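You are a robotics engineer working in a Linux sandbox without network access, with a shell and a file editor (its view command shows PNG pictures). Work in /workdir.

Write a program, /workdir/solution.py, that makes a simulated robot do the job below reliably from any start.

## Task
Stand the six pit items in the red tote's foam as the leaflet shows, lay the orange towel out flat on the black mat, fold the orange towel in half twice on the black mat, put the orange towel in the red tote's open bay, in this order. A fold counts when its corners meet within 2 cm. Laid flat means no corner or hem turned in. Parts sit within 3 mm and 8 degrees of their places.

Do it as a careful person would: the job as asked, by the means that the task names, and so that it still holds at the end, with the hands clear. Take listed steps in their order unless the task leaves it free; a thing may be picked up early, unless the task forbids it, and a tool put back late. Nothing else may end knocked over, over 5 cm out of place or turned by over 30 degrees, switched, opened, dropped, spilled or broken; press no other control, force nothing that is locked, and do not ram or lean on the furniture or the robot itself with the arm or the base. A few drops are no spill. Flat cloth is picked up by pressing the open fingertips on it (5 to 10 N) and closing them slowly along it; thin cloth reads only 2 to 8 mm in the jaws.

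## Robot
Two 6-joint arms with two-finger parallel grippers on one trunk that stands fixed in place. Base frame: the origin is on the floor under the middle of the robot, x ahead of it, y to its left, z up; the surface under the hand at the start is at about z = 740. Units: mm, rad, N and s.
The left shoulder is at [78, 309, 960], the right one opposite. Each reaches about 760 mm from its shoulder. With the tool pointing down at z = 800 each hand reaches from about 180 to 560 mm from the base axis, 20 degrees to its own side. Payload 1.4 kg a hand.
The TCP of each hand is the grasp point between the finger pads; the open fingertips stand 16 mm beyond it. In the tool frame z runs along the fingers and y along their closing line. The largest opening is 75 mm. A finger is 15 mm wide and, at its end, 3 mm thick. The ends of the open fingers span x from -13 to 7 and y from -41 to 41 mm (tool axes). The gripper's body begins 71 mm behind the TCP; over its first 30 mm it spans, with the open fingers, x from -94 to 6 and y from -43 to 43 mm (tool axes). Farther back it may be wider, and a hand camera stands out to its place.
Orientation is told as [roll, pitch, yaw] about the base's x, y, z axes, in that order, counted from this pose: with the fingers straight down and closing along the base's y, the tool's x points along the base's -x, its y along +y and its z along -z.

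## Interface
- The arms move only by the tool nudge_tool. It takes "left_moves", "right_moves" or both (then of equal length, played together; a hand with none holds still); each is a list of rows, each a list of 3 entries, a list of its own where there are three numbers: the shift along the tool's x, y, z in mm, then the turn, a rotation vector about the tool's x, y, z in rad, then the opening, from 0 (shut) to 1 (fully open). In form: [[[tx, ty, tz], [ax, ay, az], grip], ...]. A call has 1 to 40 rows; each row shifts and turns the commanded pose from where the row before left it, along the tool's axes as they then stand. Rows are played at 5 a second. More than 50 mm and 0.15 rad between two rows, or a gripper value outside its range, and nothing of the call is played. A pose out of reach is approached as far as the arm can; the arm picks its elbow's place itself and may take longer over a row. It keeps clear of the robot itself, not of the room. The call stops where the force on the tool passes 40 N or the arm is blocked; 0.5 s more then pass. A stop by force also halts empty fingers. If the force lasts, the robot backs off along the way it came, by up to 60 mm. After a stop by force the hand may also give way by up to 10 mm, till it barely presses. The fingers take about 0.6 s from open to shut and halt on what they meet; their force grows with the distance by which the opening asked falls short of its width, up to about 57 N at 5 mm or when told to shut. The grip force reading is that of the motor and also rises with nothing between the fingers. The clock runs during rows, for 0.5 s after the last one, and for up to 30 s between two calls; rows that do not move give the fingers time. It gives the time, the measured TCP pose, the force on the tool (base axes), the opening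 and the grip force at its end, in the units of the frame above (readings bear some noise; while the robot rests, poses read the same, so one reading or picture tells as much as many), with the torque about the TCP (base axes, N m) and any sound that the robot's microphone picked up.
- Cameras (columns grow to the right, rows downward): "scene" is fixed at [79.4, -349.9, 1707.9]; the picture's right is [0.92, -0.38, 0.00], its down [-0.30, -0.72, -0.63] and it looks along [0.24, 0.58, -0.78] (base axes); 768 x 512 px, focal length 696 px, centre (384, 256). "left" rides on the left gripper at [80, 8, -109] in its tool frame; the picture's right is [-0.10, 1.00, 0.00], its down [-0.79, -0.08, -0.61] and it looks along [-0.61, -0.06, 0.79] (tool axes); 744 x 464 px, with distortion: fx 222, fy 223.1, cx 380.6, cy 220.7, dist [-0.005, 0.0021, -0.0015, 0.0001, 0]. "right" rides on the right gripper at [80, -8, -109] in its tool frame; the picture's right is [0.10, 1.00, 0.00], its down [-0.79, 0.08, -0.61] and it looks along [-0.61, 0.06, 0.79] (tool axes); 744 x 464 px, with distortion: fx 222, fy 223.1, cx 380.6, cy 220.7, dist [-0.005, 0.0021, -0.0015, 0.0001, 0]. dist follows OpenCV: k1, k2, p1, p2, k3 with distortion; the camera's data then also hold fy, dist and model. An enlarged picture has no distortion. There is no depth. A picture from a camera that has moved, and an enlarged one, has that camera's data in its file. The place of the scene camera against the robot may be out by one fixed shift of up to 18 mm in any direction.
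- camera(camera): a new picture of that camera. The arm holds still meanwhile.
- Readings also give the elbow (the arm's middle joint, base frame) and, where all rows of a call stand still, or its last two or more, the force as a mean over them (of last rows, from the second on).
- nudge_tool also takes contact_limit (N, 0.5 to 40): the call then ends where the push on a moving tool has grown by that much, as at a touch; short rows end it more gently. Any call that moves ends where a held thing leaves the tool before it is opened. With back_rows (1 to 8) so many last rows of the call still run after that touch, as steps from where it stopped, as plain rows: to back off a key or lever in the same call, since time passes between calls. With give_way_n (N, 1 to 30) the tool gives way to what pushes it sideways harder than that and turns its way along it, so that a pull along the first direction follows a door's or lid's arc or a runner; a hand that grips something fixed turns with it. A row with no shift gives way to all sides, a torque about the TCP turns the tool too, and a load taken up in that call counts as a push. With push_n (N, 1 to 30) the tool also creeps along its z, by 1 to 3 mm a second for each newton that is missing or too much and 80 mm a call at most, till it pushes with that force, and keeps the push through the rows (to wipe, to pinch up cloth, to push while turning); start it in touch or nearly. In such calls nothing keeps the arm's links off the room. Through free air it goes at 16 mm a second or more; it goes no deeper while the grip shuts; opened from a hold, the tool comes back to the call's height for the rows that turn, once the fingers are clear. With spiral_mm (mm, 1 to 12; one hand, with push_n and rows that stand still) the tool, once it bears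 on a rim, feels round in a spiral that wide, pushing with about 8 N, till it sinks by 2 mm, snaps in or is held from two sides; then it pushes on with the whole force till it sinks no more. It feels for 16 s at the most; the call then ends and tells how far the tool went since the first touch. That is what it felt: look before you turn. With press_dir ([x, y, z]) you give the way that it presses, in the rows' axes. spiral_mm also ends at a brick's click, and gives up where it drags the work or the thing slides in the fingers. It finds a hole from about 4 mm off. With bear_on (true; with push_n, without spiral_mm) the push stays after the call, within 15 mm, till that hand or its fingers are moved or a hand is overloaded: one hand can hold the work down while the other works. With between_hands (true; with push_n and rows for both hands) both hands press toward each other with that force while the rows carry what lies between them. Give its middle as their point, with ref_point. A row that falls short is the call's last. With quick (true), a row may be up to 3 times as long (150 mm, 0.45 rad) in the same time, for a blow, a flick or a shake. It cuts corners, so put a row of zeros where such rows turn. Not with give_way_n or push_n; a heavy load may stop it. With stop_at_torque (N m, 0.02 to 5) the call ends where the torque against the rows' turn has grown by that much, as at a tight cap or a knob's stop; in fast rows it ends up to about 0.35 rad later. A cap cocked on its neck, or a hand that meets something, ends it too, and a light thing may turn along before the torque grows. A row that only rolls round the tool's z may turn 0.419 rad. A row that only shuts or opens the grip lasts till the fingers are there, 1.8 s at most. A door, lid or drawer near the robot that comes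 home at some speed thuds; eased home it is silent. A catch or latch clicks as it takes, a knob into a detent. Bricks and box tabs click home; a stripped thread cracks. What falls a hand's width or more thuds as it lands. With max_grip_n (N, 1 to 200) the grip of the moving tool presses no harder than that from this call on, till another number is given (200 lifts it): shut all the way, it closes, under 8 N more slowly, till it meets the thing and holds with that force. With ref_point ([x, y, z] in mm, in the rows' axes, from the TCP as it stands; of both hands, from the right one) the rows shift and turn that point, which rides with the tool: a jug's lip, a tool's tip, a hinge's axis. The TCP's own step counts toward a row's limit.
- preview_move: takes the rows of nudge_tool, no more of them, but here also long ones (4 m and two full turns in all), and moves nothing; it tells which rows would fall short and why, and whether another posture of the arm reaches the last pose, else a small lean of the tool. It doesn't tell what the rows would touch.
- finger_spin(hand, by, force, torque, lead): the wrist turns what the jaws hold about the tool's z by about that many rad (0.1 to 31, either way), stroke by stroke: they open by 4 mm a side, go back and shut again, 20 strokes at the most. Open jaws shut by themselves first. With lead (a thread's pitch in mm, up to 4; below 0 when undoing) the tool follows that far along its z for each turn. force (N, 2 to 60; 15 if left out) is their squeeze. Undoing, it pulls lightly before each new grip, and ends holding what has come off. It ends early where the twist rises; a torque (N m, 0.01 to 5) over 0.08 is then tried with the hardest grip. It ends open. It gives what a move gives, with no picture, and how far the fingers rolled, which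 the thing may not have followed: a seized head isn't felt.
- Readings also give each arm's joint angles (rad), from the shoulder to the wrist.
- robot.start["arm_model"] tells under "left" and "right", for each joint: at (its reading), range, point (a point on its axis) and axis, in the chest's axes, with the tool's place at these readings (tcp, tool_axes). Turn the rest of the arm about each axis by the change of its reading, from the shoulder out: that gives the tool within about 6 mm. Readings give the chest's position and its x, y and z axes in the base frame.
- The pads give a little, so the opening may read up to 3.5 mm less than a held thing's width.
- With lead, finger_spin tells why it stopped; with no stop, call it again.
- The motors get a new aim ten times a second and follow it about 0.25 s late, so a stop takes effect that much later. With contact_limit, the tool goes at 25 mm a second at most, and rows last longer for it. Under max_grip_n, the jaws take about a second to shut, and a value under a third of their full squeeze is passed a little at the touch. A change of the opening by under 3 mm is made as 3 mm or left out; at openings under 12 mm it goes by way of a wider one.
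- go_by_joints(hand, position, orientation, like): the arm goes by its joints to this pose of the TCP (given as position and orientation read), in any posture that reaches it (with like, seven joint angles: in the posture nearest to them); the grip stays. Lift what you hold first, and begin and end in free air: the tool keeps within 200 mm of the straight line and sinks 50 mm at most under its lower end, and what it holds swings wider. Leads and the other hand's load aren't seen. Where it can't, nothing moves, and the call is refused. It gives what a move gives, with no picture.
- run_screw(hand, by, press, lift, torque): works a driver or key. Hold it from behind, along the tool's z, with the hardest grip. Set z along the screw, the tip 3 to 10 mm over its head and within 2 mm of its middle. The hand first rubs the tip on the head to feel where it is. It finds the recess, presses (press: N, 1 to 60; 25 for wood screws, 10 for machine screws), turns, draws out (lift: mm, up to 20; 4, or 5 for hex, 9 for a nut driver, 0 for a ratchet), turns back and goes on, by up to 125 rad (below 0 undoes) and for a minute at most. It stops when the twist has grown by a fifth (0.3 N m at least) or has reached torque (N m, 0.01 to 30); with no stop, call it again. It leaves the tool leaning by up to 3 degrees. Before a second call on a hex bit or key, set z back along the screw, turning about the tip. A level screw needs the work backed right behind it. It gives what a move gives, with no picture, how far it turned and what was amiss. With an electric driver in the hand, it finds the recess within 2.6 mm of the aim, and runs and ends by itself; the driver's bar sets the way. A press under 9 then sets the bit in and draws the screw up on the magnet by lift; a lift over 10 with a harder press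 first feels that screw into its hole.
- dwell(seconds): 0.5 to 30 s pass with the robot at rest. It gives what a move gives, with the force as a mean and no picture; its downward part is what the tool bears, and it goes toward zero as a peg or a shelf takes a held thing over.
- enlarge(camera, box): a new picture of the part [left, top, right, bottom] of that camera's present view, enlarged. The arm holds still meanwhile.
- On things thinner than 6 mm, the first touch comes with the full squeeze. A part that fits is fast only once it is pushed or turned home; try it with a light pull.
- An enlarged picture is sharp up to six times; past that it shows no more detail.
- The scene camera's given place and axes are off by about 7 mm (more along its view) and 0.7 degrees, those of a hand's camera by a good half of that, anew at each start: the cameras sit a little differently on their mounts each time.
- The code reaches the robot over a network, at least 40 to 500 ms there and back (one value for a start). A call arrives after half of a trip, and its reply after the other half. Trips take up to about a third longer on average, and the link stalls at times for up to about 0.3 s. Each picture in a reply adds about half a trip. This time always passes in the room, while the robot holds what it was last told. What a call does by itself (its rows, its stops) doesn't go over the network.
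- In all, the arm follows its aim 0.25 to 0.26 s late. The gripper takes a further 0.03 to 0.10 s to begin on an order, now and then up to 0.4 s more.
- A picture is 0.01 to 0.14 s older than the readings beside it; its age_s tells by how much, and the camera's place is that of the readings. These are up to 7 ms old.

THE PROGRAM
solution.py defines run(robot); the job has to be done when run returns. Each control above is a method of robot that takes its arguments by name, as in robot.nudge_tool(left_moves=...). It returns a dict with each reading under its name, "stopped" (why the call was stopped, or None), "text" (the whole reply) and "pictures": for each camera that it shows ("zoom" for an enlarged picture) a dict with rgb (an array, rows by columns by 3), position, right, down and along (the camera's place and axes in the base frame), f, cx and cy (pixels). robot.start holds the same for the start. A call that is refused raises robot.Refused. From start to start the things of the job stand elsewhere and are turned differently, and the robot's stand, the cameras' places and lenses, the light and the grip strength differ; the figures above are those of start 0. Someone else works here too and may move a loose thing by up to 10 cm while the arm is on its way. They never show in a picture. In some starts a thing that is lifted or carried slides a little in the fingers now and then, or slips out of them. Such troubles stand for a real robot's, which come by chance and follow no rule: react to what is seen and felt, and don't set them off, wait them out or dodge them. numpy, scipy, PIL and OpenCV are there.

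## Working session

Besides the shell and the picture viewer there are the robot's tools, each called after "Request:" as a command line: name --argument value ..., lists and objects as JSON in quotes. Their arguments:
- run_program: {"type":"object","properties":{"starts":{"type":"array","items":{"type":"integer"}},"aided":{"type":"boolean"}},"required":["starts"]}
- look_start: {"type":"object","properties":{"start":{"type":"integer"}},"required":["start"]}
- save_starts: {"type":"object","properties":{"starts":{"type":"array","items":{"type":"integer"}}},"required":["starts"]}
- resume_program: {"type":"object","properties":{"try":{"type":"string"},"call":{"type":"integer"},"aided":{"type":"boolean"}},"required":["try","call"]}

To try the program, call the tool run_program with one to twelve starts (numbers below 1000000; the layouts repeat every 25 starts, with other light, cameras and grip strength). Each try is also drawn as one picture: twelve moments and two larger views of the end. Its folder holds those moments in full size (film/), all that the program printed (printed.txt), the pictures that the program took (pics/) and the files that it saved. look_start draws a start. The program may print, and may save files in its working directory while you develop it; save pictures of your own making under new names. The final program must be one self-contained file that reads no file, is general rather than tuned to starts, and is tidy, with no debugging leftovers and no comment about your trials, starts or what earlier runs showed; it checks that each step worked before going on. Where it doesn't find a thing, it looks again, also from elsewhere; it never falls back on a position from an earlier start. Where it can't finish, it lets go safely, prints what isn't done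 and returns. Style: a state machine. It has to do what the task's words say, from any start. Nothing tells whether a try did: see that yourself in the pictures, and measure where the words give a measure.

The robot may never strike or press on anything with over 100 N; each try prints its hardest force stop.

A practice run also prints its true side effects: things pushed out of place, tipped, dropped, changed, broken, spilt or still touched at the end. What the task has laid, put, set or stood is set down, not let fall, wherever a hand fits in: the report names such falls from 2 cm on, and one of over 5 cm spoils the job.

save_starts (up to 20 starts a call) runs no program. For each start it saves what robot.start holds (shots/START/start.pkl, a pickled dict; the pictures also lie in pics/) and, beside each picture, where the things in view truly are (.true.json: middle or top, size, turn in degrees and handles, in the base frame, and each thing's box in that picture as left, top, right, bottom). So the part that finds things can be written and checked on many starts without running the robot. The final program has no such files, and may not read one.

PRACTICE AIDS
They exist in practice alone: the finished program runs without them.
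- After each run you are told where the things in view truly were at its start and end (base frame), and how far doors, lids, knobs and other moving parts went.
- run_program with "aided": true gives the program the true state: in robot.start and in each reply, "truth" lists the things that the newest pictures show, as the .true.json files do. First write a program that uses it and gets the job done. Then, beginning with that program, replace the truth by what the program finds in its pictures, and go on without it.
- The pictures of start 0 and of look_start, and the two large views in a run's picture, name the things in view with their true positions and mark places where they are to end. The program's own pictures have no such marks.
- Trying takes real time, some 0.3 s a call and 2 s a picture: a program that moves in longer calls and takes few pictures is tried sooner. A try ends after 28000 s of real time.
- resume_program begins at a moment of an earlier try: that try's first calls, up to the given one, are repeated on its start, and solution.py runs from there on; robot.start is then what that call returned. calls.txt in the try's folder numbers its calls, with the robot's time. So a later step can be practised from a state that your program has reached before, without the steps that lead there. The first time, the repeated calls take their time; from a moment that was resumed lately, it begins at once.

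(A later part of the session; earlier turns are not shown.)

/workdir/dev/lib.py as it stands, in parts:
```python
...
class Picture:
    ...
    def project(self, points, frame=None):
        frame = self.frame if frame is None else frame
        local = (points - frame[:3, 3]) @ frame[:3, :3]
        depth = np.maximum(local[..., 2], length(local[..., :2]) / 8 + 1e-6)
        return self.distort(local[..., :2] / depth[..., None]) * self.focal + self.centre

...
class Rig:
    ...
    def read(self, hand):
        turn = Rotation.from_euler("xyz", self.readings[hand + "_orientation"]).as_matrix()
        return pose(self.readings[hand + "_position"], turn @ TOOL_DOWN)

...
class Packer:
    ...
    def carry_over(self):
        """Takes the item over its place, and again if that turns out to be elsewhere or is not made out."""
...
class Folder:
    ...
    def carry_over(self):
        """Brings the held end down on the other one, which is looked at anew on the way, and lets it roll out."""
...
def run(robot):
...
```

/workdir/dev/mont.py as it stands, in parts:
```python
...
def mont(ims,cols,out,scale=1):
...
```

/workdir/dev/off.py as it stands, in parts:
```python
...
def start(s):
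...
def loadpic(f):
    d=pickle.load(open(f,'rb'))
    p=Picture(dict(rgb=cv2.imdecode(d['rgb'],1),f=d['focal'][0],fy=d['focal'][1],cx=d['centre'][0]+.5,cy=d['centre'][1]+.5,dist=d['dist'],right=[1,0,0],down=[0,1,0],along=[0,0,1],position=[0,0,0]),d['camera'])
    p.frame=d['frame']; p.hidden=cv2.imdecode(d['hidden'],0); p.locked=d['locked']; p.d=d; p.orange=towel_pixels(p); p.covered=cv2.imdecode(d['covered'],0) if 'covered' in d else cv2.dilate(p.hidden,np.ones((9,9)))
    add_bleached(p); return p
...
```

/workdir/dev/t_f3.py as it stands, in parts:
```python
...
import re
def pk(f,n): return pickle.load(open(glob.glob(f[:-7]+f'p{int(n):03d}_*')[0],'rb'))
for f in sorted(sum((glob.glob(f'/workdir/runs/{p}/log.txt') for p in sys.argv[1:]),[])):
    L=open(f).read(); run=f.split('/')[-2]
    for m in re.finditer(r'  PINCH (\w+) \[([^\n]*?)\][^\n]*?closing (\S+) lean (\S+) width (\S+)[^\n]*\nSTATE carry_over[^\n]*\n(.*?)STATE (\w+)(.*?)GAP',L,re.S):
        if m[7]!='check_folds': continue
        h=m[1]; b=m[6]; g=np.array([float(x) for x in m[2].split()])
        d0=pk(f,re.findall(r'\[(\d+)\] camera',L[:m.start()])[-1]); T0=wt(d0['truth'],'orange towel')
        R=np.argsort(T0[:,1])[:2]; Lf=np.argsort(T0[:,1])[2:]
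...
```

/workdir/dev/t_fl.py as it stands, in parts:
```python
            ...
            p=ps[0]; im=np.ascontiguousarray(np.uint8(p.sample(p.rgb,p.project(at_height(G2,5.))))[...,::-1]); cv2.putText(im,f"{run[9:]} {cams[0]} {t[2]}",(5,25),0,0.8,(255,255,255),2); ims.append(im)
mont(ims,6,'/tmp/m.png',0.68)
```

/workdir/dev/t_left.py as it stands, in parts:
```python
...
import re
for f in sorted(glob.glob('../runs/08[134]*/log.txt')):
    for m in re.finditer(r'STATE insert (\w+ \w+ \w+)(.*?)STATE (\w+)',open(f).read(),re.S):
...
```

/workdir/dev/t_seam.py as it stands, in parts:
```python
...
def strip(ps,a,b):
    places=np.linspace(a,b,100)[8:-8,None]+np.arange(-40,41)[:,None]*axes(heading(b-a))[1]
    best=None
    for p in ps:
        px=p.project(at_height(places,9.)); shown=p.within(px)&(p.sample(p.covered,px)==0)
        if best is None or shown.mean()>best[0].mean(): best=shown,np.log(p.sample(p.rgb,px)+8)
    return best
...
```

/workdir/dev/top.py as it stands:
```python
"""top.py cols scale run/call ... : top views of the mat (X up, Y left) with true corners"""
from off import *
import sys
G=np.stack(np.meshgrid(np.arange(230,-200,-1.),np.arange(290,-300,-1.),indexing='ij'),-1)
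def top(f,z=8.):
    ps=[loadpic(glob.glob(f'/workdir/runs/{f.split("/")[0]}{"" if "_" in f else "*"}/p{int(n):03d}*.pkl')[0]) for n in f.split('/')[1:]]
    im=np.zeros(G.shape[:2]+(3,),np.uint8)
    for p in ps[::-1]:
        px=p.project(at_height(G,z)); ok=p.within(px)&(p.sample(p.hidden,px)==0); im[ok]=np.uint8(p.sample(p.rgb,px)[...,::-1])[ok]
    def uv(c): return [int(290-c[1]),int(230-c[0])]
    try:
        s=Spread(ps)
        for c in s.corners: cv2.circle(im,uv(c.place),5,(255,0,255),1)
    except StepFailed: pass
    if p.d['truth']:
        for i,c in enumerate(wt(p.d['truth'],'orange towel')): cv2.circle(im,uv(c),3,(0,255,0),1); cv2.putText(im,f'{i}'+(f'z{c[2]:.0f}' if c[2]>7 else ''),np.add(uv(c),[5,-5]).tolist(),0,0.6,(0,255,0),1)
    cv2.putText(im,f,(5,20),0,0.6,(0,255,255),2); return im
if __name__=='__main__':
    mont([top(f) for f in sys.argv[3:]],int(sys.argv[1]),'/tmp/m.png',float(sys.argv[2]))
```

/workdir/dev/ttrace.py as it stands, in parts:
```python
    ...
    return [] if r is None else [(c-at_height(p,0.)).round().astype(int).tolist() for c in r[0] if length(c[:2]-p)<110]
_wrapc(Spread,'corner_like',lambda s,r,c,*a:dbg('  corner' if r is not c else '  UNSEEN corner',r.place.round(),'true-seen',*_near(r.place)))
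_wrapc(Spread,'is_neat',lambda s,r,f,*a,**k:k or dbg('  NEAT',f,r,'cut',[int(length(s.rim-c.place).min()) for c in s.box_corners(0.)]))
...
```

```bash
cd /workdir/dev; grep -h "out of reach" ../runs/090_start190/log.txt | cut -c100-700 | head -6; echo; grep -c "out of reach" ../runs/090*/log.txt ../runs/089*/log.txt | tr '\n' ' ' | sed 's/..\/runs\///g;s/\/log.txt//g'; echo; grep -h "out of reach" ../runs/090*/log.txt ../runs/089*/log.txt | sed 's/.*out of reach//' | sed -E 's/[0-9.]+/N/g' | cut -c1-260 | sort | uniq -c | sort -rn | head -8; cat ../src/30_rig.py
```

```text
t hand out of reach, approached as far as the arm can: row 1 (row 1: the arm can't take that pose from this posture; short by 0.0 mm and 0.052 rad)"]
al=2.1  ["right hand out of reach, approached as far as the arm can: row 5 (row 5: the arm would meet the robot's body; short by 5.0 mm and 0.017 rad)"]
real=3.2  ["right hand out of reach, approached as far as the arm can: row 7 (row 7: the arm would meet the robot's body; short by 4.0 mm and 0.017 rad)"]
 real=2.2  ["right hand out of reach, approached as far as the arm can: row 5 (row 5: the arm would meet the robot's body; short by 5.0 mm and 0.017 rad)"]
F[1.4, 1.0, -0.9] w8.4 g0.3  t=1373.2 real=4.4  ["right hand out of reach, approached as far as the arm can: row 1 (row 1: the arm can't take that pose from this posture; short by 0.0 mm and 0.052 rad)"]
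 real=1.8  ["right hand out of reach, approached as far as the arm can: row 5 (row 5: the arm would meet the robot's body; short by 5.0 mm and 0.017 rad)"]

090_start175:3 090_start177:0 090_start178:1 090_start179:3 090_start180:2 090_start181:5 090_start188:3 090_start190:7 090_start193:0 090_start195:4 090_start196:1 090_start197:0 089_start150:2 089_start151:3 089_start152:2 089_start153:0 089_start154:2 089_start156:6 089_start159:3 089_start162:2 089_start163:2 089_start164:0 089_start165:6 089_start170:4 
     23 , approached as far as the arm can: row N (row N: the arm is stretched; short by N mm and N rad)']
     21 , approached as far as the arm can: row N (row N: the arm can't take that pose from this posture; short by N mm and N rad)"]
     10 , approached as far as the arm can: row N (row N: the arm would meet the robot's body; short by N mm and N rad)"]
      6 , approached as far as the arm can: row N (row N: joint N at its end (N is at the shoulder); short by N mm and N rad)']
      1 )N
# ---------------------------------------------------------------- moving and looking

NEVER = 1e3
NO_LAYER = 0.8


@dataclass
class Block:
    """An upright obstacle: the pose of its foot, its radius or half sides, and its height."""
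    frame: np.ndarray
    half: tuple
    height: float
    hollow: bool = False

    @property
    def top(self):
        return self.frame[2, 3] + self.height

    def across(self, points):
        """Level distance from the obstacle's side."""
        local = (points - self.frame[:3, 3]) @ self.frame[:3, :2]
        if len(self.half) == 1:
            return length(local) - self.half[0]
        across = corner_distance(abs(local[..., 0]) - self.half[0], abs(local[..., 1]) - self.half[1])
        return abs(across + 1.5) - 1.5 if self.hollow else across

    def corners(self, spacing=10):
        foot = outline(self.half, spacing)[0]
        return carry(self.frame, np.vstack([at_height(foot, 0.0), at_height(foot, self.height)]))


@dataclass
class Heap:
    """An upright obstacle over a convex outline that runs anticlockwise."""
    foot: np.ndarray
    top: float

    def across(self, points):
        outward = unit(np.roll(self.foot, -1, 0) - self.foot)[:, ::-1] * [1, -1]
        return (points[..., :2] @ outward.T - np.sum(self.foot * outward, 1)).max(-1)

    def corners(self):
        return np.vstack([at_height(self.foot, 0.0), at_height(self.foot, self.top / 2)])


def corner_distance(a, b):
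    """Signed distance from a right-angled corner, given those from its two sides."""
    return np.hypot(np.maximum(a, 0), np.maximum(b, 0)) + np.minimum(np.maximum(a, b), 0)


def room_distance(points):
    """Distance to what stands round the mat: sill, window, leaflet, and the next table's things."""
    x, y, z = np.moveaxis(points, -1, 0)
    sill = np.maximum(320 - y, z - 140)
    window = 385 - y
    leaflet = np.maximum(np.maximum(0.9 * (172 + 0.45 * z - x), y - 40), z - 270)
    next_table = np.maximum(y + 565, z - 80)
    return np.minimum(np.minimum(sill, window), np.minimum(leaflet, next_table))


def between(a, b, speed, turn_speed=0.12):
    """Poses on the straight way from a to b, one for each row."""
    twist = twist_between(a, b)
    count = int(np.ceil(max(length(twist[3:]) / speed, length(twist[:3]) / turn_speed, 1)))
    return [twisted(a, twist * (i + 1) / count) for i in range(count)]


class Rig:
    """The robot, moved and read in the world frame."""

    def __init__(self, robot):
        self.robot = robot
        self.readings = dict(robot.start)
        self.aim = {hand: self.read(hand) for hand in HANDS}
        self.opening = {hand: min(self.width(hand), FULL_OPENING) for hand in HANDS}
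        self.calibration = None
        self.blocks = {}
        self.filled = set()
        self.load = dict.fromkeys(HANDS)
        self.pressed = set()
        self.lenses = {}

    def call(self, control, **arguments):
        try:
            reply = getattr(self.robot, control)(**arguments)
        except self.robot.Refused as refusal:
            raise StepFailed(f"{control} was refused: {refusal}") from refusal
        self.readings.update(reply)
        return reply

    def read(self, hand):
        turn = Rotation.from_euler("xyz", self.readings[hand + "_orientation"]).as_matrix()
        return pose(self.readings[hand + "_position"], turn @ TOOL_DOWN)

    def joints(self, hand):
        return np.delete(self.readings[hand + "_joint angles"], 2)

    def width(self, hand):
        return self.readings[hand + "_gripper_width"]

    def tool(self, hand):
        return self.calibration.true_pose(hand, self.read(hand), self.joints(hand))

    def root(self, hand):
        return carry(self.calibration.base, arm_root(hand)[None])[0]

    def solve(self, hand, tools):
        return solve_joints(hand, inverse(self.calibration.base) @ tools)

    def hand_points(self, hand, opening=None):
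        """Tool-frame points and radii of the hand as it is, with its load, or of the bare hand at an opening."""
        points, radii = hand_balls(self.width(hand) if opening is None else opening)
        if self.load[hand] is None or opening is not None:
            return points, radii
        return np.vstack([points, self.load[hand]]), np.r_[radii, np.zeros(len(self.load[hand]))]

    def body(self, hand, q, opening=None):
        """World points and radii of the whole arm and of what it holds."""
        arm, arm_radii = arm_balls(hand, q)
        points, radii = self.hand_points(hand, opening)
        points = np.concatenate([carry(link_frames(hand, q)[6], points), arm], -2)
        return carry(self.calibration.base, points), np.r_[radii, arm_radii]

    def bulk(self, hand, q):
        """A few large balls round the arm, for keeping the two arms apart."""
        arm, radii = arm_balls(hand, q)
        balls = np.vstack([HAND_BALLS, [(-5, 0, -5, 25), (-25, 35, -55, 40), (-25, -35, -55, 40), (-60, 0, -85, 55)]])
        frames = link_frames(hand, q)
        joints = [carry(frames[0], -np.outer((0, 60), UP)), carry(frames[1], UPPER_ARM * UP[None])]
        points = np.concatenate([carry(frames[6], balls[:, :3]), *joints, arm], -2)
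        return carry(self.calibration.base, points), np.r_[balls[:, 3], 65, 65, 80, radii]

    def arms_apart(self, hand, q, other_q):
        (a, a_radii), (b, b_radii) = self.bulk(hand, q), self.bulk(OTHER[hand], other_q)
        return (length(a[..., :, None, :] - b[..., None, :, :]) - a_radii[:, None] - b_radii).min((-1, -2))

    def crowding(self, hand, q):
        """What it costs to come near the other arm while that holds something and cannot make way."""
        return 0.1 * np.maximum(60 - self.arms_apart(hand, q, self.joints(OTHER[hand])), 0) * self.holds(OTHER[hand])

    def pocket(self, item):
        return self.calibration.tote @ flat_pose(*item.middle, 0, POCKET_FLOOR)

    def obstacles(self):
        base, tote = self.calibration.base, self.calibration.tote
        return {"trunk": Block(base @ pose([45, 0, 790]), (132, 442), 67),
                "mast": Block(base @ pose([-30, 0, 850]), (60,), 1000),
                "rim": Block(tote, tuple(TOTE_HALF), RIM_TOP, hollow=True),
                "foam": Block(tote @ flat_pose(*FOAM_MIDDLE, 0), tuple(FOAM_HALF), FOAM_TOP), **self.blocks}

    def distance(self, points, spare=()):
        """Distance from points to the nearest obstacle that is not spared."""
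        nearest = room_distance(points)
        if "table" not in spare:
            nearest = np.minimum(nearest, points[..., 2])
        for name, block in self.obstacles().items():
            if name not in spare:
                nearest = np.minimum(nearest, corner_distance(block.across(points), points[..., 2] - block.top))
        return nearest

    def pose_costs(self, hand, tools, opening, spare=()):
        """How awkward each tool pose is for working on the table; NEVER or more where it cannot be taken."""
        costs = np.full(tools.shape[:-2], NEVER)
        lean = np.arccos(np.clip(-tools[..., 2, 2], -1, 1))
        index = np.nonzero(lean < 1.0)
        q, margin = self.solve(hand, tools[index])
        margin = np.minimum(margin, self.solve(hand, shifted(tools[index], 50 * UP))[1] + 0.1)
        index, q, margin = tuple(axis[margin > 0.05] for axis in index), q[margin > 0.05], margin[margin > 0.05]
        points, radii = self.body(hand, q, opening)
        floor = (self.distance(points, (*spare, *self.blocks)) - radii).min(-1)
        room = (self.distance(points, (*spare, "table", "foam", "rim", "towel")) - radii).min(-1)
        costs[index] = (lean[index] ** 2 + 6 * np.maximum(0.25 - margin, 0) + 0.1 * abs(q[:, 5])
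                        + 0.02 * np.maximum(7 - room, 0) ** 2 + NEVER * ((floor < 0) | (room < -5)))
        if "towel" in self.blocks and "towel" not in spare:
            costs[index] += 0.03 * np.maximum(-(self.distance(points, spare) - radii).min(-1), 0)
        return costs

    def clearance(self, hand, q, spare=(), opening=None):
        points, radii = self.body(hand, q, opening)
        return (self.distance(points, spare) - radii).min(-1)

    def play(self, aims, openings=None, **options):
        """Plays base-frame aims row by row; tells why the robot stopped, or None."""
        count, reached, strayed = max(len(way) for way in aims.values()), dict(self.aim), set()
        for first in range(0, count, 40):
            moves = {}
            for hand, way in aims.items():
                rows = moves[hand + "_moves"] = []
                widths = np.broadcast_to((openings or {}).get(hand, self.opening[hand]), count)
                for i in range(first, min(first + 40, count)):
                    goal = way[min(i, len(way) - 1)]
                    step = inverse(reached[hand]) @ goal
                    reached[hand], self.opening[hand] = goal, float(np.clip(widths[i], 0, FULL_OPENING))
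                    rows.append([step[:3, 3].tolist(), to_rotvec(step[:3, :3]).tolist(),
                                 self.opening[hand] / FULL_OPENING])
            reply = self.call("nudge_tool", **moves, **options)
            for hand in aims:
                if reply["stopped"] or f"{hand} hand out of reach" in reply["text"] or "push_n" in options:
                    strayed.add(hand)
                self.aim[hand] = self.read(hand) if hand in strayed else reached[hand]
            self.pressed |= strayed
            if reply["stopped"]:
                return reply["stopped"]
        return None

    def hang_free(self, hand):
        """Once a hand that pressed on something or strayed is in free air again, its aim is where it is."""
        if self.joints(hand)[2] < ELBOW_STRAIGHT:
            self.bend_elbow(hand)
        behind = twist_between(self.aim[hand], self.read(hand))
        if hand in self.pressed or length(behind[3:]) > 28 or length(behind[:3]) > 0.1:
            self.aim[hand] = self.read(hand)
            self.pressed.discard(hand)

    def bend_elbow(self, hand):
        """An elbow that has gone past straight has to come back by its joints."""
        q = self.joints(hand)
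        q = np.clip(q + (0.6 - q[2]) * np.array([0, -0.6, 1, -0.4, 0, 0]), JOINT_LOW + 0.05, JOINT_HIGH - 0.05)
        tool = link_frames(hand, q)[6]
        with suppress(StepFailed):
            self.call("go_by_joints", hand=hand, position=tool[:3, 3].tolist(), like=np.insert(q, 2, 0).tolist(),
                      orientation=Rotation.from_matrix(tool[:3, :3] @ TOOL_DOWN).as_euler("xyz").tolist())
        self.pressed.add(hand)

    def move(self, hand, goal, speed=30, opening=None, **options):
        """Takes one hand straight to a world pose, at so many mm a row."""
        way = between(self.aim[hand], self.calibration.reading_for(hand, goal), speed)
        return self.play({hand: way}, None if opening is None else {hand: opening}, **options)

    def shift(self, hand, by, speed=20, **options):
        """Shifts the hand's aim by a world vector."""
        goal = shifted(self.aim[hand], np.asarray(by) @ self.calibration.base[:3, :3])
        return self.play({hand: between(self.aim[hand], goal, speed)}, **options)

    def lower(self, hand, goal, limit=12):
        """Takes a hand down to a world pose, keeping its present lag; tells whether it met something. The joints'
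        friction may stop it too, so it goes on more gently for as long as it gets ahead."""
        left = np.inf
        for force in [limit] + [limit / 2] * 7:
            miss = twist_between(self.read(hand), self.calibration.reading_for(hand, goal))
            if length(miss[3:]) > left - 4:
                break
            left = length(miss[3:])
            if not self.play({hand: between(self.aim[hand], twisted(self.aim[hand], miss), 5)}, contact_limit=force):
                return False
        return True

    def lift(self, hand, by, speed=12):
        """Raises a hand until it truly has risen, however deep its aim lay."""
        top = self.tool(hand)[2, 3] + by
        for _ in range(5):
            self.shift(hand, (top - self.tool(hand)[2, 3]) * UP, speed)
            if self.tool(hand)[2, 3] > top - by / 3:
                break
        self.hang_free(hand)

    def settle(self, hand, goal, within=0.6, tries=5):
        """Works the soft, sticky joints up to a nearby pose."""
        for _ in range(tries):
            miss = twist_between(self.read(hand), self.calibration.reading_for(hand, goal))
            if length(miss[3:] * [1, 1, 0.6]) < within and length(miss[:3]) < 0.02:
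                return
            aim = twisted(self.aim[hand], miss * np.repeat([0.5, 0.9], 3))
            self.play({hand: between(self.aim[hand], aim, 10) + [aim]})

    def grip(self, hand, opening, rows=1, **options):
        widths = np.linspace(min(self.width(hand), FULL_OPENING), opening, rows + 1)[1:]
        return self.play({hand: [self.aim[hand]] * rows}, {hand: widths}, **options)

    def holds(self, hand):
        return self.load[hand] is not None and self.width(hand) > NO_LAYER

    def let_go(self, hand):
        """Sets down what the hand holds, opens the fingers, wide for cloth, and, if the hand is low, raises it."""
        if self.holds(hand):
            self.lower(hand, shifted(self.tool(hand), -self.tool(hand)[2, 3] * UP), limit=9)
        self.load[hand] = None
        if self.opening[hand] < 1:
            self.grip(hand, self.width(hand) + (16 if self.width(hand) > 10 else 50), rows=3)
        height = self.tool(hand)[2, 3]
        if height < 95:
            self.lift(hand, 115 - height, speed=20)

    def route(self, hand, goal_q, spare=()):
        """Postures on a clear way through the joints' space."""
        start, other_q = self.joints(hand), self.joints(OTHER[hand])
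        share = np.linspace(0, 1, 25)[:, None]
        straight = start + share * (goal_q - start)
        rng = np.random.default_rng(0)

        def room(q):
            return np.min([self.clearance(hand, q, spare), self.arms_apart(hand, q, other_q),
                           shoulder_gap(hand, link_frames(hand, q)[6])], 0)

        ends = room(np.array([start, goal_q]))
        need = np.minimum(25, np.minimum(ends[0] - 1 + 120 * share[:, 0], ends[1] - 1 + 120 * share[::-1, 0]))
        bow, shape = np.zeros((2, 6)), np.sin(np.pi * share * [1, 2])
        for size, count in ((0, 1), (0.2, 60), (0.3, 80), (0.3, 80), (0.2, 80)):
            bows = bow + size * rng.normal(size=(count, 2, 6)) * [[1], [0.4]] * [0.5, 1, 1, 1, 0.5, 0.3]
            bows[0] = bow
            ways = np.clip(straight + shape @ bows, np.minimum(JOINT_LOW + 0.02, straight),
                           np.maximum(JOINT_HIGH - 0.02, straight))
            lack = np.maximum(need - room(ways), 0)
            best = np.argmin(lack.sum(1) + 3 * length(bows.reshape(count, -1)))
            bow = bows[best]
            if lack[best].max() < 1:
                return ways[best]
        if (room(ways[best]) < np.minimum(need, 8)).any():
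            raise StepFailed(f"the {hand} arm has no clear way")
        return ways[best]

    def travel(self, hand, goal, opening=None, spare=(), speed=45):
        """Takes one hand through free air to a world pose."""
        self.hang_free(hand)
        goal_q, margin = solve_joints(hand, self.calibration.reading_for(hand, goal))
        if margin < -0.25:
            raise StepFailed(f"the {hand} arm does not reach")
        way = self.route(hand, np.clip(goal_q, JOINT_LOW + 0.01, JOINT_HIGH - 0.01), spare)
        self.pass_through({hand: link_frames(hand, way[1:])[6]}, speed, opening)

    def glide(self, hand, goal, gap=15, speed=15):
        """Carries a load level and low, round or over what is in the way, so that it cannot fall far."""
        self.hang_free(hand)
        start, share = self.tool(hand), np.linspace(0, 1, 40)[:, None]
        turn = goal[:3, :3] @ start[:3, :3].T
        yaw = np.arctan2(turn[1, 0] - turn[0, 1], turn[0, 0] + turn[1, 1])
        tilts = from_rotvec(share * to_rotvec(turn_about(2, -yaw) @ turn)) @ start[:3, :3]
        turns = turn_about(2, share.T * [[yaw], [yaw - np.copysign(2 * np.pi, yaw)]]) @ tilts
        bows = np.random.default_rng(0).normal(size=(60, 2, 2)) * np.linspace(0, 90, 60)[:, None, None] * [[1], [0.5]]
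        places = start[:3, 3] + share * (goal - start)[:3, 3] + at_height(np.sin(np.pi * share * [1, 2]) @ bows, 0.0)
        tools = pose(places[:, None], turns).reshape(-1, len(share), 4, 4)
        points, radii = self.hand_points(hand)
        points = carry(tools, points)
        ground = np.zeros(points.shape[:-1])
        for block in self.obstacles().values():
            beside = block.across(points) - radii
            neared = (beside < np.maximum(beside[:, [0, -1]].min(1, keepdims=True) - 2, 3)).any(1, keepdims=True)
            ground = np.maximum(ground, (block.top + 5) * (neared & (beside < 22)))
        lift = maximum_filter1d(np.maximum(ground + radii + gap - points[..., 2], 0).max(-1), 3)
        tools[..., 2, 3] += lift
        q, margin = self.solve(hand, tools)
        room = np.minimum((room_distance(points + lift[..., None, None] * UP) - radii).min(-1),
                          self.arms_apart(hand, q, self.joints(OTHER[hand])))
        bad = (margin < np.minimum(0.15, margin[:, [0, -1]].min(1, keepdims=True) - 0.01).clip(0.02))
        bad |= (room < min(gap, room[:, [0, -1]].min() - 1))
        cost = np.sum(length(np.diff(tools[..., :3, 3], axis=1)) * (20 + lift[:, 1:]), 1) + 1e7 * bad.any(1)
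        if cost.min() >= 1e7:
            return self.travel(hand, shifted(goal, 25 * UP), speed=speed)
        self.pass_through({hand: [self.calibration.reading_for(hand, tool) for tool in tools[cost.argmin()]]}, speed)

    def pass_through(self, marks, speed, opening=None, slack=35):
        """Plays equally long chains of base-frame aims, one for each hand, at an even pace."""
        marks = {hand: [self.aim[hand], *way] for hand, way in marks.items()}
        steps = {hand: np.array([twist_between(a, b) for a, b in zip(way, way[1:])]) for hand, way in marks.items()}
        quick = bool(speed >= 50)
        pace = np.max([np.maximum(length(way[:, 3:]) / speed, length(way[:, :3]) / (0.4 if quick else 0.135))
                       for way in steps.values()], 0)
        time = np.r_[0, np.cumsum(pace + 1e-6)]
        rows = np.interp(np.linspace(0, time[-1], int(np.ceil(time[-1])) + 1)[1:-1], time, np.arange(len(time)))
        aims = {hand: [twisted(way[int(row)], steps[hand][int(row)] * (row % 1)) for row in rows] + way[-1:] * 2
                for hand, way in marks.items()}
        stopped = self.play(aims, None if opening is None else dict.fromkeys(marks, opening), quick=quick)
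        for hand, way in marks.items():
            if stopped or length(self.read(hand)[:3, 3] - way[-1][:3, 3]) > slack:
                raise StepFailed(f"the {hand} arm fell short ({stopped or 'out of reach'})")

    def rest_pose(self, hand):
        """A raised pose near the arm's own shoulder that is clear of the room and of the work."""
        swings = np.radians(np.arange(-50, 80, 10))
        q = np.tile([0, -0.55, 2.15, 1.2, np.pi / 2, 0], (len(swings), 1))
        q[:, 0] = -swings
        merit = np.minimum(self.clearance(hand, q), 50) - 10 * abs(swings - 0.45)
        return self.calibration.true_pose(hand, link_frames(hand, q[merit.argmax()])[6], q[merit.argmax()])

    def rest(self, hand):
        goal = self.rest_pose(hand)
        if length(goal[:3, 3] - self.tool(hand)[:3, 3]) > 60:
            self.travel(hand, goal)

    def calibrate(self, pictures):
        """Starts the calibration from pictures of the present moment; tells whether they show the station."""
        mat = find_mat(pictures)
        if mat is None:
            return False

        def agreement(order):
            self.calibration = Calibration(mat, pictures[0].stated[:3, 2])
            for picture in order:
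                if picture.camera != "scene":
                    self.calibration.see_fingers(picture, self.width(picture.camera))
                self.register(picture)
            return sum(picture.merit for picture in order)

        merit = agreement(max((pictures[i:] + pictures[:i] for i in range(len(pictures))), key=agreement))
        self.calibration.settled = True
        return merit > 60

    def register(self, picture):
        """Finds the picture's true pose, with the robot's own parts masked out."""
        hand = picture.camera
        picture.hidden[:] = 0
        arm = () if hand == "scene" else (self.read(hand), self.joints(hand))
        picture.frame, _ = self.calibration.camera_frame(picture, *(arm or (None, None)))
        for other in HANDS:
            tool = self.tool(other)
            parts = [finger_points(self.width(other), side) for side in (1, -1)] + [BODY_CORNERS]
            if other == hand:
                parts = [piece for finger in parts[:2] for piece in (finger[:24], finger[18:])] + parts[2:]
                parts.append(np.array(list(itertools.product((-14, -44), (-32, 32), (-100, -175))), float))
            else:
                picture.hide_balls(*self.body(other, self.joints(other)))
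            for points in parts:
                if other == hand or picture.depth(carry(tool, points)).min() > 30:
                    picture.hide_hull(carry(tool, points), 1.0 if other == hand else 6)
        trunk = self.obstacles()["trunk"].corners(spacing=20)
        if (picture.depth(trunk) > 20).any():
            picture.hide_hull(trunk[picture.depth(trunk) > 20], 0)
        by_robot = picture.hidden.copy()
        loads = [carry(self.tool(other), load) for other, load in self.load.items() if load is not None]
        for points in loads + [block.corners() for name, block in self.blocks.items() if name != "towel"]:
            if len(points) and picture.depth(points).min() > 20:
                picture.hide_hull(points, 2)
        picture.covered = cv2.dilate(picture.hidden, np.ones((9, 9)))
        picture.orange = towel_pixels(picture)
        picture.hidden[cv2.dilate(cv2.erode(picture.orange, np.ones((5, 5))), np.ones((9, 9))) > 0.5] = 255
        self.calibration.see_station(picture, *arm, filled=self.filled)
        self.blocks.update({name: block_of(ITEMS[name], self.pocket(ITEMS[name])) for name in self.filled})
        picture.hidden = by_robot
        add_bleached(picture)
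        return picture

    def snapshot(self, camera):
        self.lenses[camera] = self.call("camera", camera=camera)["pictures"][camera]
        return Picture(self.lenses[camera], camera)

    def look(self, camera, around=None, margin=15):
        """A registered picture; enlarged round the given world points, if any."""
        if around is None or camera == "scene":
            lens = self.register(self.snapshot(camera))
            if around is None:
                return lens
        else:
            lens = Picture(self.lenses[camera], camera)
            lens.frame, _ = self.calibration.camera_frame(lens, self.read(camera), self.joints(camera))
        pixels = np.clip(lens.project(around), 0, lens.size)
        low, high = pixels.min(0) - margin, pixels.max(0) + margin
        size = lens.size * np.clip(((high - low) / lens.size).max(), 1 / 5.5, 0.97)
        corner = np.clip((low + high - size) / 2, 0, lens.size - size)
        reply = self.call("enlarge", camera=camera, box=np.r_[corner, corner + size].astype(int).tolist())
        return self.register(Picture(reply["pictures"]["zoom"], camera))

    def viewpoint(self, hand, target, distance, steep=1.0, gaze=0.3):
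        """A clear tool pose whose camera sees the target, ahead of the fingertips, from high above."""
        azimuth, lean, roll, far, ahead = (grid.ravel() for grid in np.meshgrid(
            heading(target - self.root(hand)) + np.radians([-30, -15, 0, 15, 30]), np.radians(np.arange(-18, 80, 8)),
            [0.0], distance * np.array([0.85, 1, 1.2, 1.5]), np.radians([12, 18, 24, 30])))
        turn = tool_turn(azimuth, lean, roll)
        sight = np.column_stack([-np.sin(ahead), 0 * ahead, np.cos(ahead)]) * far[:, None]
        tools = pose(target - np.einsum("nij,nj->ni", turn, sight + camera_mount(hand)[:3, 3]), turn)
        q, margin = self.solve(hand, tools)
        cost = (steep * abs(lean + ahead) + abs(np.log(far / distance)) + 1.5 * abs(ahead - gaze)
                + 0.2 * abs(q[:, 5]) + 20 * np.maximum(0.1 - margin, 0)
                + 0.1 * np.maximum(35 - self.clearance(hand, q), 0) + self.crowding(hand, q))
        return tools[cost.argmin()]

    def nearest_hand(self, place):
        return min(HANDS, key=lambda hand: length(self.root(hand) - place))

    def lookouts(self):
        """Hands and the places that they look at in a search, nearest to where a hand is first."""
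        targets = at_height(np.array([(0, -110), (-10, -390), (0, 130), (-130, -230), (130, -230)]), 0.0)
        pairs = [(hand, target) for hand in HANDS for target in targets if length(self.root(hand) - target) < 800]
        return sorted(pairs, key=lambda pair: length(self.tool(pair[0])[:3, 3] - pair[1]))

    def make_way(self, hand, goal):
        """Rests the other arm if it is free and near this hand's way to the goal."""
        way = np.linspace(self.joints(hand), self.solve(hand, goal)[0], 8)
        if not self.holds(OTHER[hand]) and self.arms_apart(hand, way, self.joints(OTHER[hand])).min() < 70:
            self.rest(OTHER[hand])

    def go(self, hand, goal, **options):
        self.make_way(hand, goal)
        self.travel(hand, goal, **options)
```

```bash
cd /workdir/dev; cat rounds.py | head -30; cat > t_f4.py <<'E'
from rounds import *
def lp(f,n): return loadpic(glob.glob(f[:-7]+f'p{int(n):03d}_*')[0])
ims=[]
for f in sorted(sum((glob.glob(f'/workdir/runs/{p}/log.txt') for p in sys.argv[1:]),[])):
    L=open(f).read(); run=f.split('/')[-2]
    for m in re.finditer(r'\nSTATE carry_over[^\n]*\n(.*?)STATE (\w+)',L,re.S):
        b=m[1]; o=[l.strip().replace('corner','').replace('true-seen','') for l in b.split('\n') if 'corner [' in l]
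        T0=wt(lp(f,re.findall(r'\[(\d+)\] camera',L[:m.start()])[-1]).d['truth'],'orange towel'); ps=[lp(f,n) for n in re.findall(r'\[(\d+)\] camera',b)]; T1=wt(ps[-1].d['truth'],'orange towel'); Lf=np.argsort(T0[:,1])[2:]
        print(run[9:],'drag',(T1-T0)[Lf,:2].round().astype(int).tolist(),' | '.join(re.sub(r' \[-?\d+, -?\d+, ([2-9]\d|\d\d\d)\]','',x) for x in o))
        for p in ps[::2]:
            u=np.int32(p.project(T1[Lf]).mean(0)); im=np.pad(bgr(p),((150,150),(150,150),(0,0)))
            for v in p.project(T1): cv2.circle(im,np.int32(v+150).tolist(),2,(0,255,0),1)
            im=np.ascontiguousarray(im[u[1]+60:u[1]+240,u[0]+50:u[0]+290]); cv2.putText(im,run[9:],(3,14),0,0.5,(0,255,255),1); ims.append(im)
mont(ims,6,'/tmp/m.png',1.0)
E
python3 t_f4.py '090*' 2>&1 | cut -c1-230
```

```text
from top import *
import re
num=lambda s:np.array([float(x) for x in re.findall(r'-?\d+\.?\d*',s)])
def rounds(pat):
    out=[]
    for f in sorted(glob.glob(f'/workdir/runs/{pat}/log.txt')):
        run=f.split('/')[-2]; on=False; cur=None; prev=None
        for l in open(f):
            if l.startswith('STATE inspect'): cams=[]; on=True
            m=re.match(r'\s*\[(\d+)\] enlarge',l)
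            if m and on: cams.append(m[1])
            if l.startswith('  BOX') and on:
                on=False; cur=dict(run=run,cams=cams,share=float(l.split()[1]),pinches=[],span=0,acts=[],prev=cur,box=l); out.append(cur)
                if cur['prev']: cur['prev']['next']=cur
            if cur is None or on: continue
            if l.startswith('TOWEL  ') and 'true' not in cur: cur['true']=num(l)[:12].reshape(4,3)
            if l.startswith('  PINCH'): cur['pinches'].append((l.split()[1],num(l)[:2]))
            if l.startswith('  SPAN'): cur['span']=num(l)[0]
            if l.startswith('STATE'): cur['acts'].append(l.split()[1])
    return out
def pics(r): return [loadpic(glob.glob(f'/workdir/runs/{r["run"]}/p{int(n):03d}*.pkl')[0]) for n in r['cams']]
175 drag [[0, 0], [0, 0]] 
175 drag [[0, 0], [0, 0]] 
175 drag [[0, 0], [0, 0]] 
175 drag [[0, 0], [0, 0]] 
175 drag [[0, 0], [0, 0]] 
175 drag [[0, 0], [0, 0]] 
175 drag [[0, 0], [0, 0]] 
175 drag [[-2, -19], [-2, -18]]  [-74. 174.]  [-14, -12, 3] [-5, 2, 4] |  [-70. 176.]  [-18, -14, 3] [-9, 0, 4] |  [-70. 177.]  [-18, -15, 3] [-9, -1, 4]
177 drag [[0, 0], [0, 0]] 
177 drag [[0, 0], [0, 0]] 
177 drag [[0, 0], [0, 0]] 
177 drag [[0, 0], [0, 0]] 
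177 drag [[0, 0], [0, 0]] 
177 drag [[0, 0], [0, 0]] 
177 drag [[0, 0], [0, 0]] 
177 drag [[-3, -15], [-4, -15]]  [-75. 164.]  [5, 0, 6] [-1, -8, 3] |  [-75. 158.]  [5, 6, 6] [-1, -2, 3] |  [-75. 158.]  [5, 6, 6] [-1, -2, 3]
178 drag [[0, 0], [0, 0]] 
178 drag [[0, 0], [0, 0]] 
178 drag [[0, 0], [0, 0]] 
178 drag [[0, 0], [0, 0]] 
178 drag [[0, 0], [0, 0]] 
178 drag [[0, 0], [0, 0]] 
178 drag [[0, 0], [0, 0]] 
178 drag [[0, 0], [0, 0]] 
178 drag [[-2, -19], [-8, -23]]  [-96. 163.]  [6, 4, 7] [-1, -2, 3] |  [-96. 163.]  [6, 4, 7] [-1, -2, 3] |  [-96. 161.]  [6, 6, 7] [-1, 0, 3]
179 drag [[0, 0], [0, 0]] 
179 drag [[0, 0], [0, 0]] 
179 drag [[0, 0], [0, 0]] 
179 drag [[0, 0], [0, 0]] 
179 drag [[0, 0], [0, 0]] 
179 drag [[0, 0], [0, 0]] 
179 drag [[-4, -15], [-4, -14]] UNSEEN  [-87. 179.]  [21, 1, 5] [4, -11, 3] | UNSEEN  [-87. 179.]  [21, 1, 5] [4, -11, 3] | UNSEEN  [-87. 179.]  [21, 1, 4] [4, -11, 3]
180 drag [[0, 0], [0, 0]] 
180 drag [[0, 0], [0, 0]] 
180 drag [[0, 0], [0, 0]] 
180 drag [[0, 0], [0, 0]] 
180 drag [[0, 0], [0, 0]] 
Traceback (most recent call last):
  File "/workdir/dev/t_f4.py", line 8, in <module>
    T0=wt(lp(f,re.findall(r'\[(\d+)\] camera',L[:m.start()])[-1]).d['truth'],'orange towel'); ps=[lp(f,n) for n in re.findall(r'\[(\d+)\] camera',b)]; T1=wt(ps[-1].d['truth'],'orange towel'); Lf=np.argsort(T0[:,1])[2:]
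                                                                                                                                                             ~~^^^^
IndexError: list index out of range
```

View /tmp/m.png

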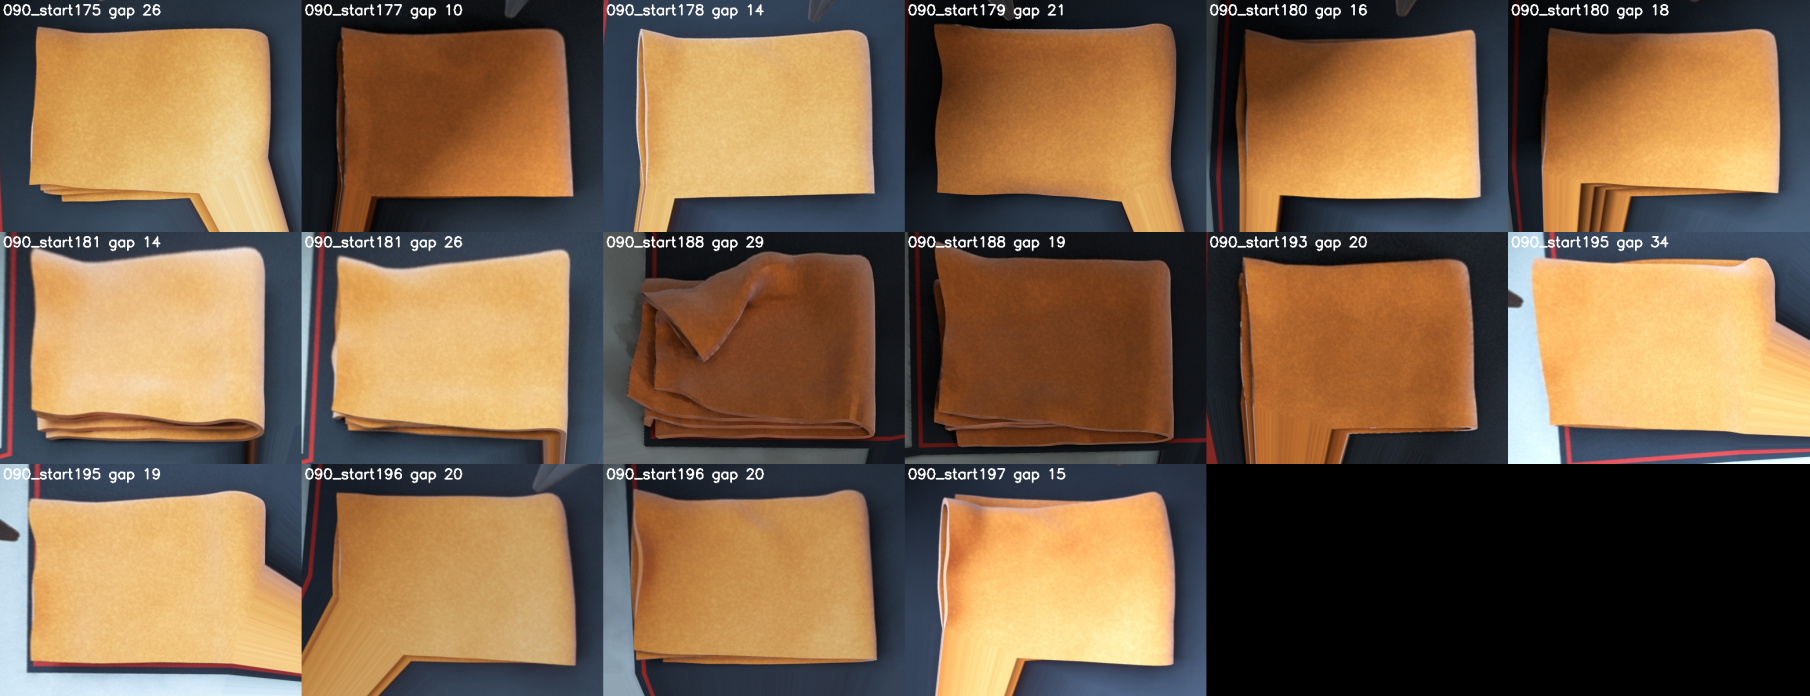

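```bash
cd /workdir/dev; sed -i 's/STATE carry_over\[/STATE carry_over   call[/' t_f4.py; python3 t_f4.py '090*' 2>&1 | cut -c1-200 | tail -12
```

```text
196 drag [[-3, -11], [-4, -12]]  [-84. 177.]  [-6, -8, 3] [0, -1, 7] |  [-84. 178.]  [-6, -9, 3] [0, -2, 7] |  [-84. 177.]  [-6, -8, 3] [0, -1, 7]
196 drag [[-2, -7], [-2, -8]]  [-68. 208.]  [1, 1, 4] [-5, -8, 6] |  [-65. 210.]  [-2, -1, 4] [-7, -10, 6] |  [-63. 210.]  [-4, -1, 4] [-9, -10, 6]
197 drag [[-2, -11], [-2, -10]]  [-66. 160.]  [-1, -3, 3] [5, 1, 7] |  [-65. 160.]  [-2, -3, 3] [4, 1, 7] |  [-65. 161.]  [-2, -4, 3] [4, 0, 7]
Traceback (most recent call last):
  File "/workdir/dev/t_f4.py", line 14, in <module>
    mont(ims,6,'/tmp/m.png',1.0)
    ~~~~^^^^^^^^^^^^^^^^^^^^^^^^
  File "/workdir/dev/mont.py", line 7, in mont
    if im.shape[:2]!=(h,w): im=cv2.resize(im,(w,h))
                               ~~~~~~~~~~^^^^^^^^^^
cv2.error: OpenCV(4.12.0) /io/opencv/modules/imgproc/src/resize.cpp:4208: error: (-215:Assertion failed) !ssize.empty() in function 'resize'
```

View /tmp/m.png

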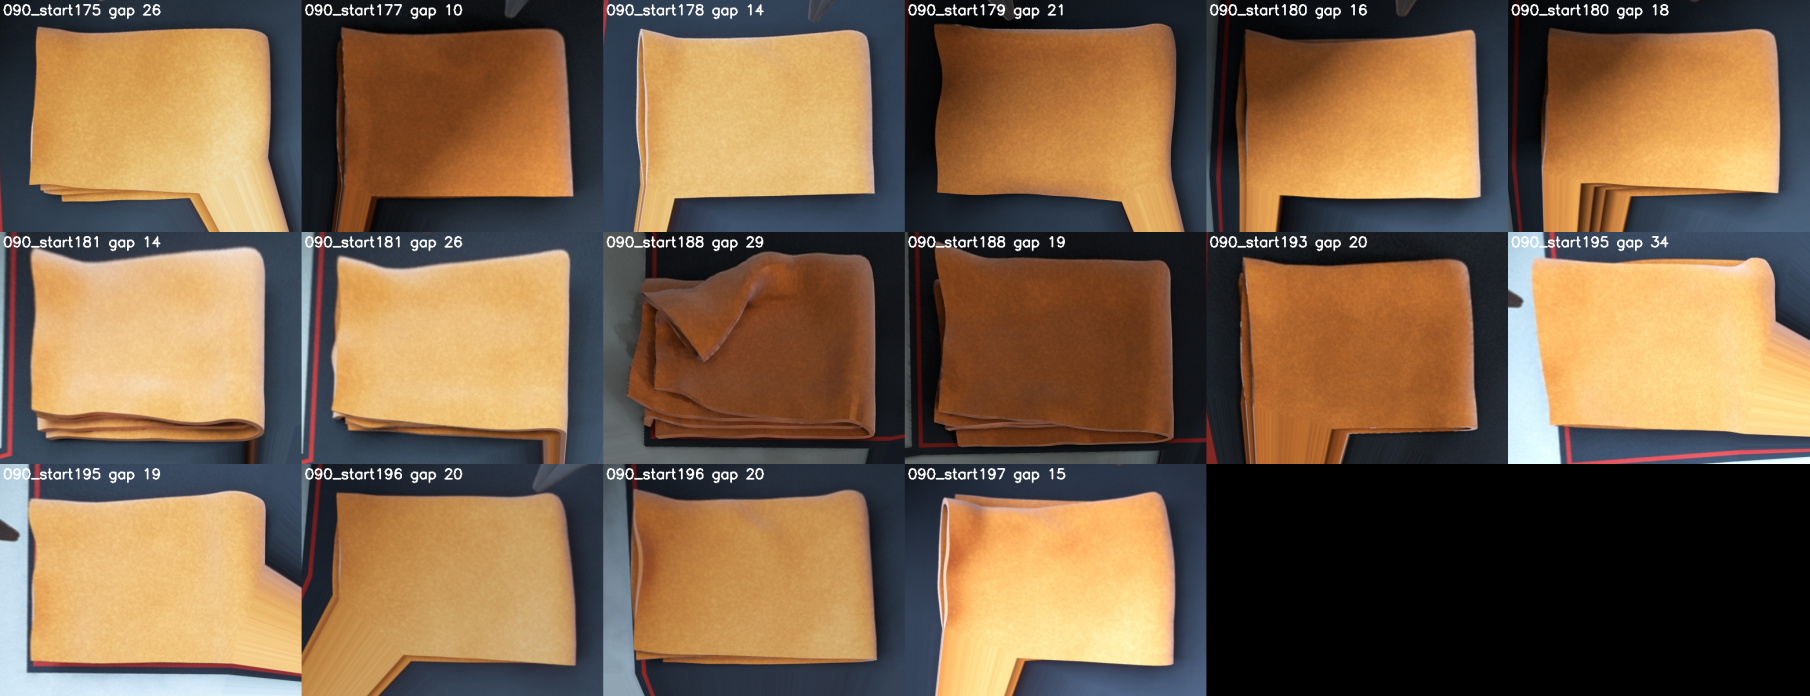

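```bash
cd /workdir/dev; sed -i 's/u=np.int32(p.project(T1\[Lf\]).mean(0));/u=np.int32(np.clip(p.project(T1[Lf]).mean(0),0,[744,464]));/' t_f4.py; python3 t_f4.py '090*' 2>&1 | cut -c1-200 | tail -13
```

```text
179 drag [[-4, -15], [-4, -14]] UNSEEN  [-87. 179.]  [21, 1, 5] [4, -11, 3] | UNSEEN  [-87. 179.]  [21, 1, 5] [4, -11, 3] | UNSEEN  [-87. 179.]  [21, 1, 4] [4, -11, 3]
180 drag [[-2, -9], [-2, -9]]  [-77. 184.]  [2, -1, 6] [-3, -8, 3] |  [-76. 185.]  [1, -2, 6] [-4, -9, 3] |  [-76. 185.]  [1, -2, 6] [-4, -9, 3]
180 drag [[-5, -13], [-5, -13]]  [-74. 180.]  [3, 1, 4] [-3, -7, 3] |  [-72. 183.]  [1, -2, 4] [-5, -10, 3] |  [-68. 184.]  [-3, -2, 4] [-9, -11, 3]
181 drag [[-5, -12], [-5, -13]] UNSEEN  [-57. 181.]  [-8, 4, 3] [-2, -4, 10] |  [-63. 181.]  [-2, 4, 3] [4, -4, 10] |  [-62. 182.]  [-3, 3, 3] [3, -5, 10]
181 drag [[-1, -13], [-1, -11]] UNSEEN  [-75. 194.]  [-16, -9, 3] [-5, 3, 3] |  [-90. 184.]  [-1, 1, 3] [10, 13, 3] |  [-92. 184.]  [1, 1, 3] [12, 13, 3]
188 drag [[-5, -13], [-4, -13]]  [-157.  216.]  [-1, 0, 3] [5, -2, 9] |  [-159.  216.]  [1, 0, 3] [7, -2, 9] |  [-157.  216.]  [-1, 0, 3] [5, -2, 9]
188 drag [[-4, -12], [-5, -15]] UNSEEN  [-156.  205.]  [-2, -18, 3] [12, -11, 7] |  [-158.  183.]  [0, 4, 3] [14, 11, 7] |  [-157.  184.]  [-1, 3, 3] [13, 10, 7]
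193 drag [[-2, -16], [-4, -17]]  [-110.  167.]  [0, 6, 3] [12, 11, 11] |  [-110.  168.]  [0, 5, 3] [12, 10, 11] |  [-110.  170.]  [0, 3, 3] [12, 8, 11]
195 drag [[1, -11], [2, -11]] UNSEEN  [-120.  235.]  [1, -10, 3] [31, -6, 6] |  [-120.  219.]  [1, 6, 3] [31, 10, 6] | UNSEEN  [-120.  219.]  [2, 5, 3] [31, 10, 6]
195 drag [[-3, -14], [-1, -16]] UNSEEN  [-141.  209.]  [0, 6, 7] [-10, -4, 3] |  [-149.  207.]  [8, 8, 7] [-2, -2, 3] |  [-149.  203.]  [8, 12, 7] [-2, 2, 3]
196 drag [[-3, -11], [-4, -12]]  [-84. 177.]  [-6, -8, 3] [0, -1, 7] |  [-84. 178.]  [-6, -9, 3] [0, -2, 7] |  [-84. 177.]  [-6, -8, 3] [0, -1, 7]
196 drag [[-2, -7], [-2, -8]]  [-68. 208.]  [1, 1, 4] [-5, -8, 6] |  [-65. 210.]  [-2, -1, 4] [-7, -10, 6] |  [-63. 210.]  [-4, -1, 4] [-9, -10, 6]
197 drag [[-2, -11], [-2, -10]]  [-66. 160.]  [-1, -3, 3] [5, 1, 7] |  [-65. 160.]  [-2, -3, 3] [4, 1, 7] |  [-65. 161.]  [-2, -4, 3] [4, 0, 7]
```

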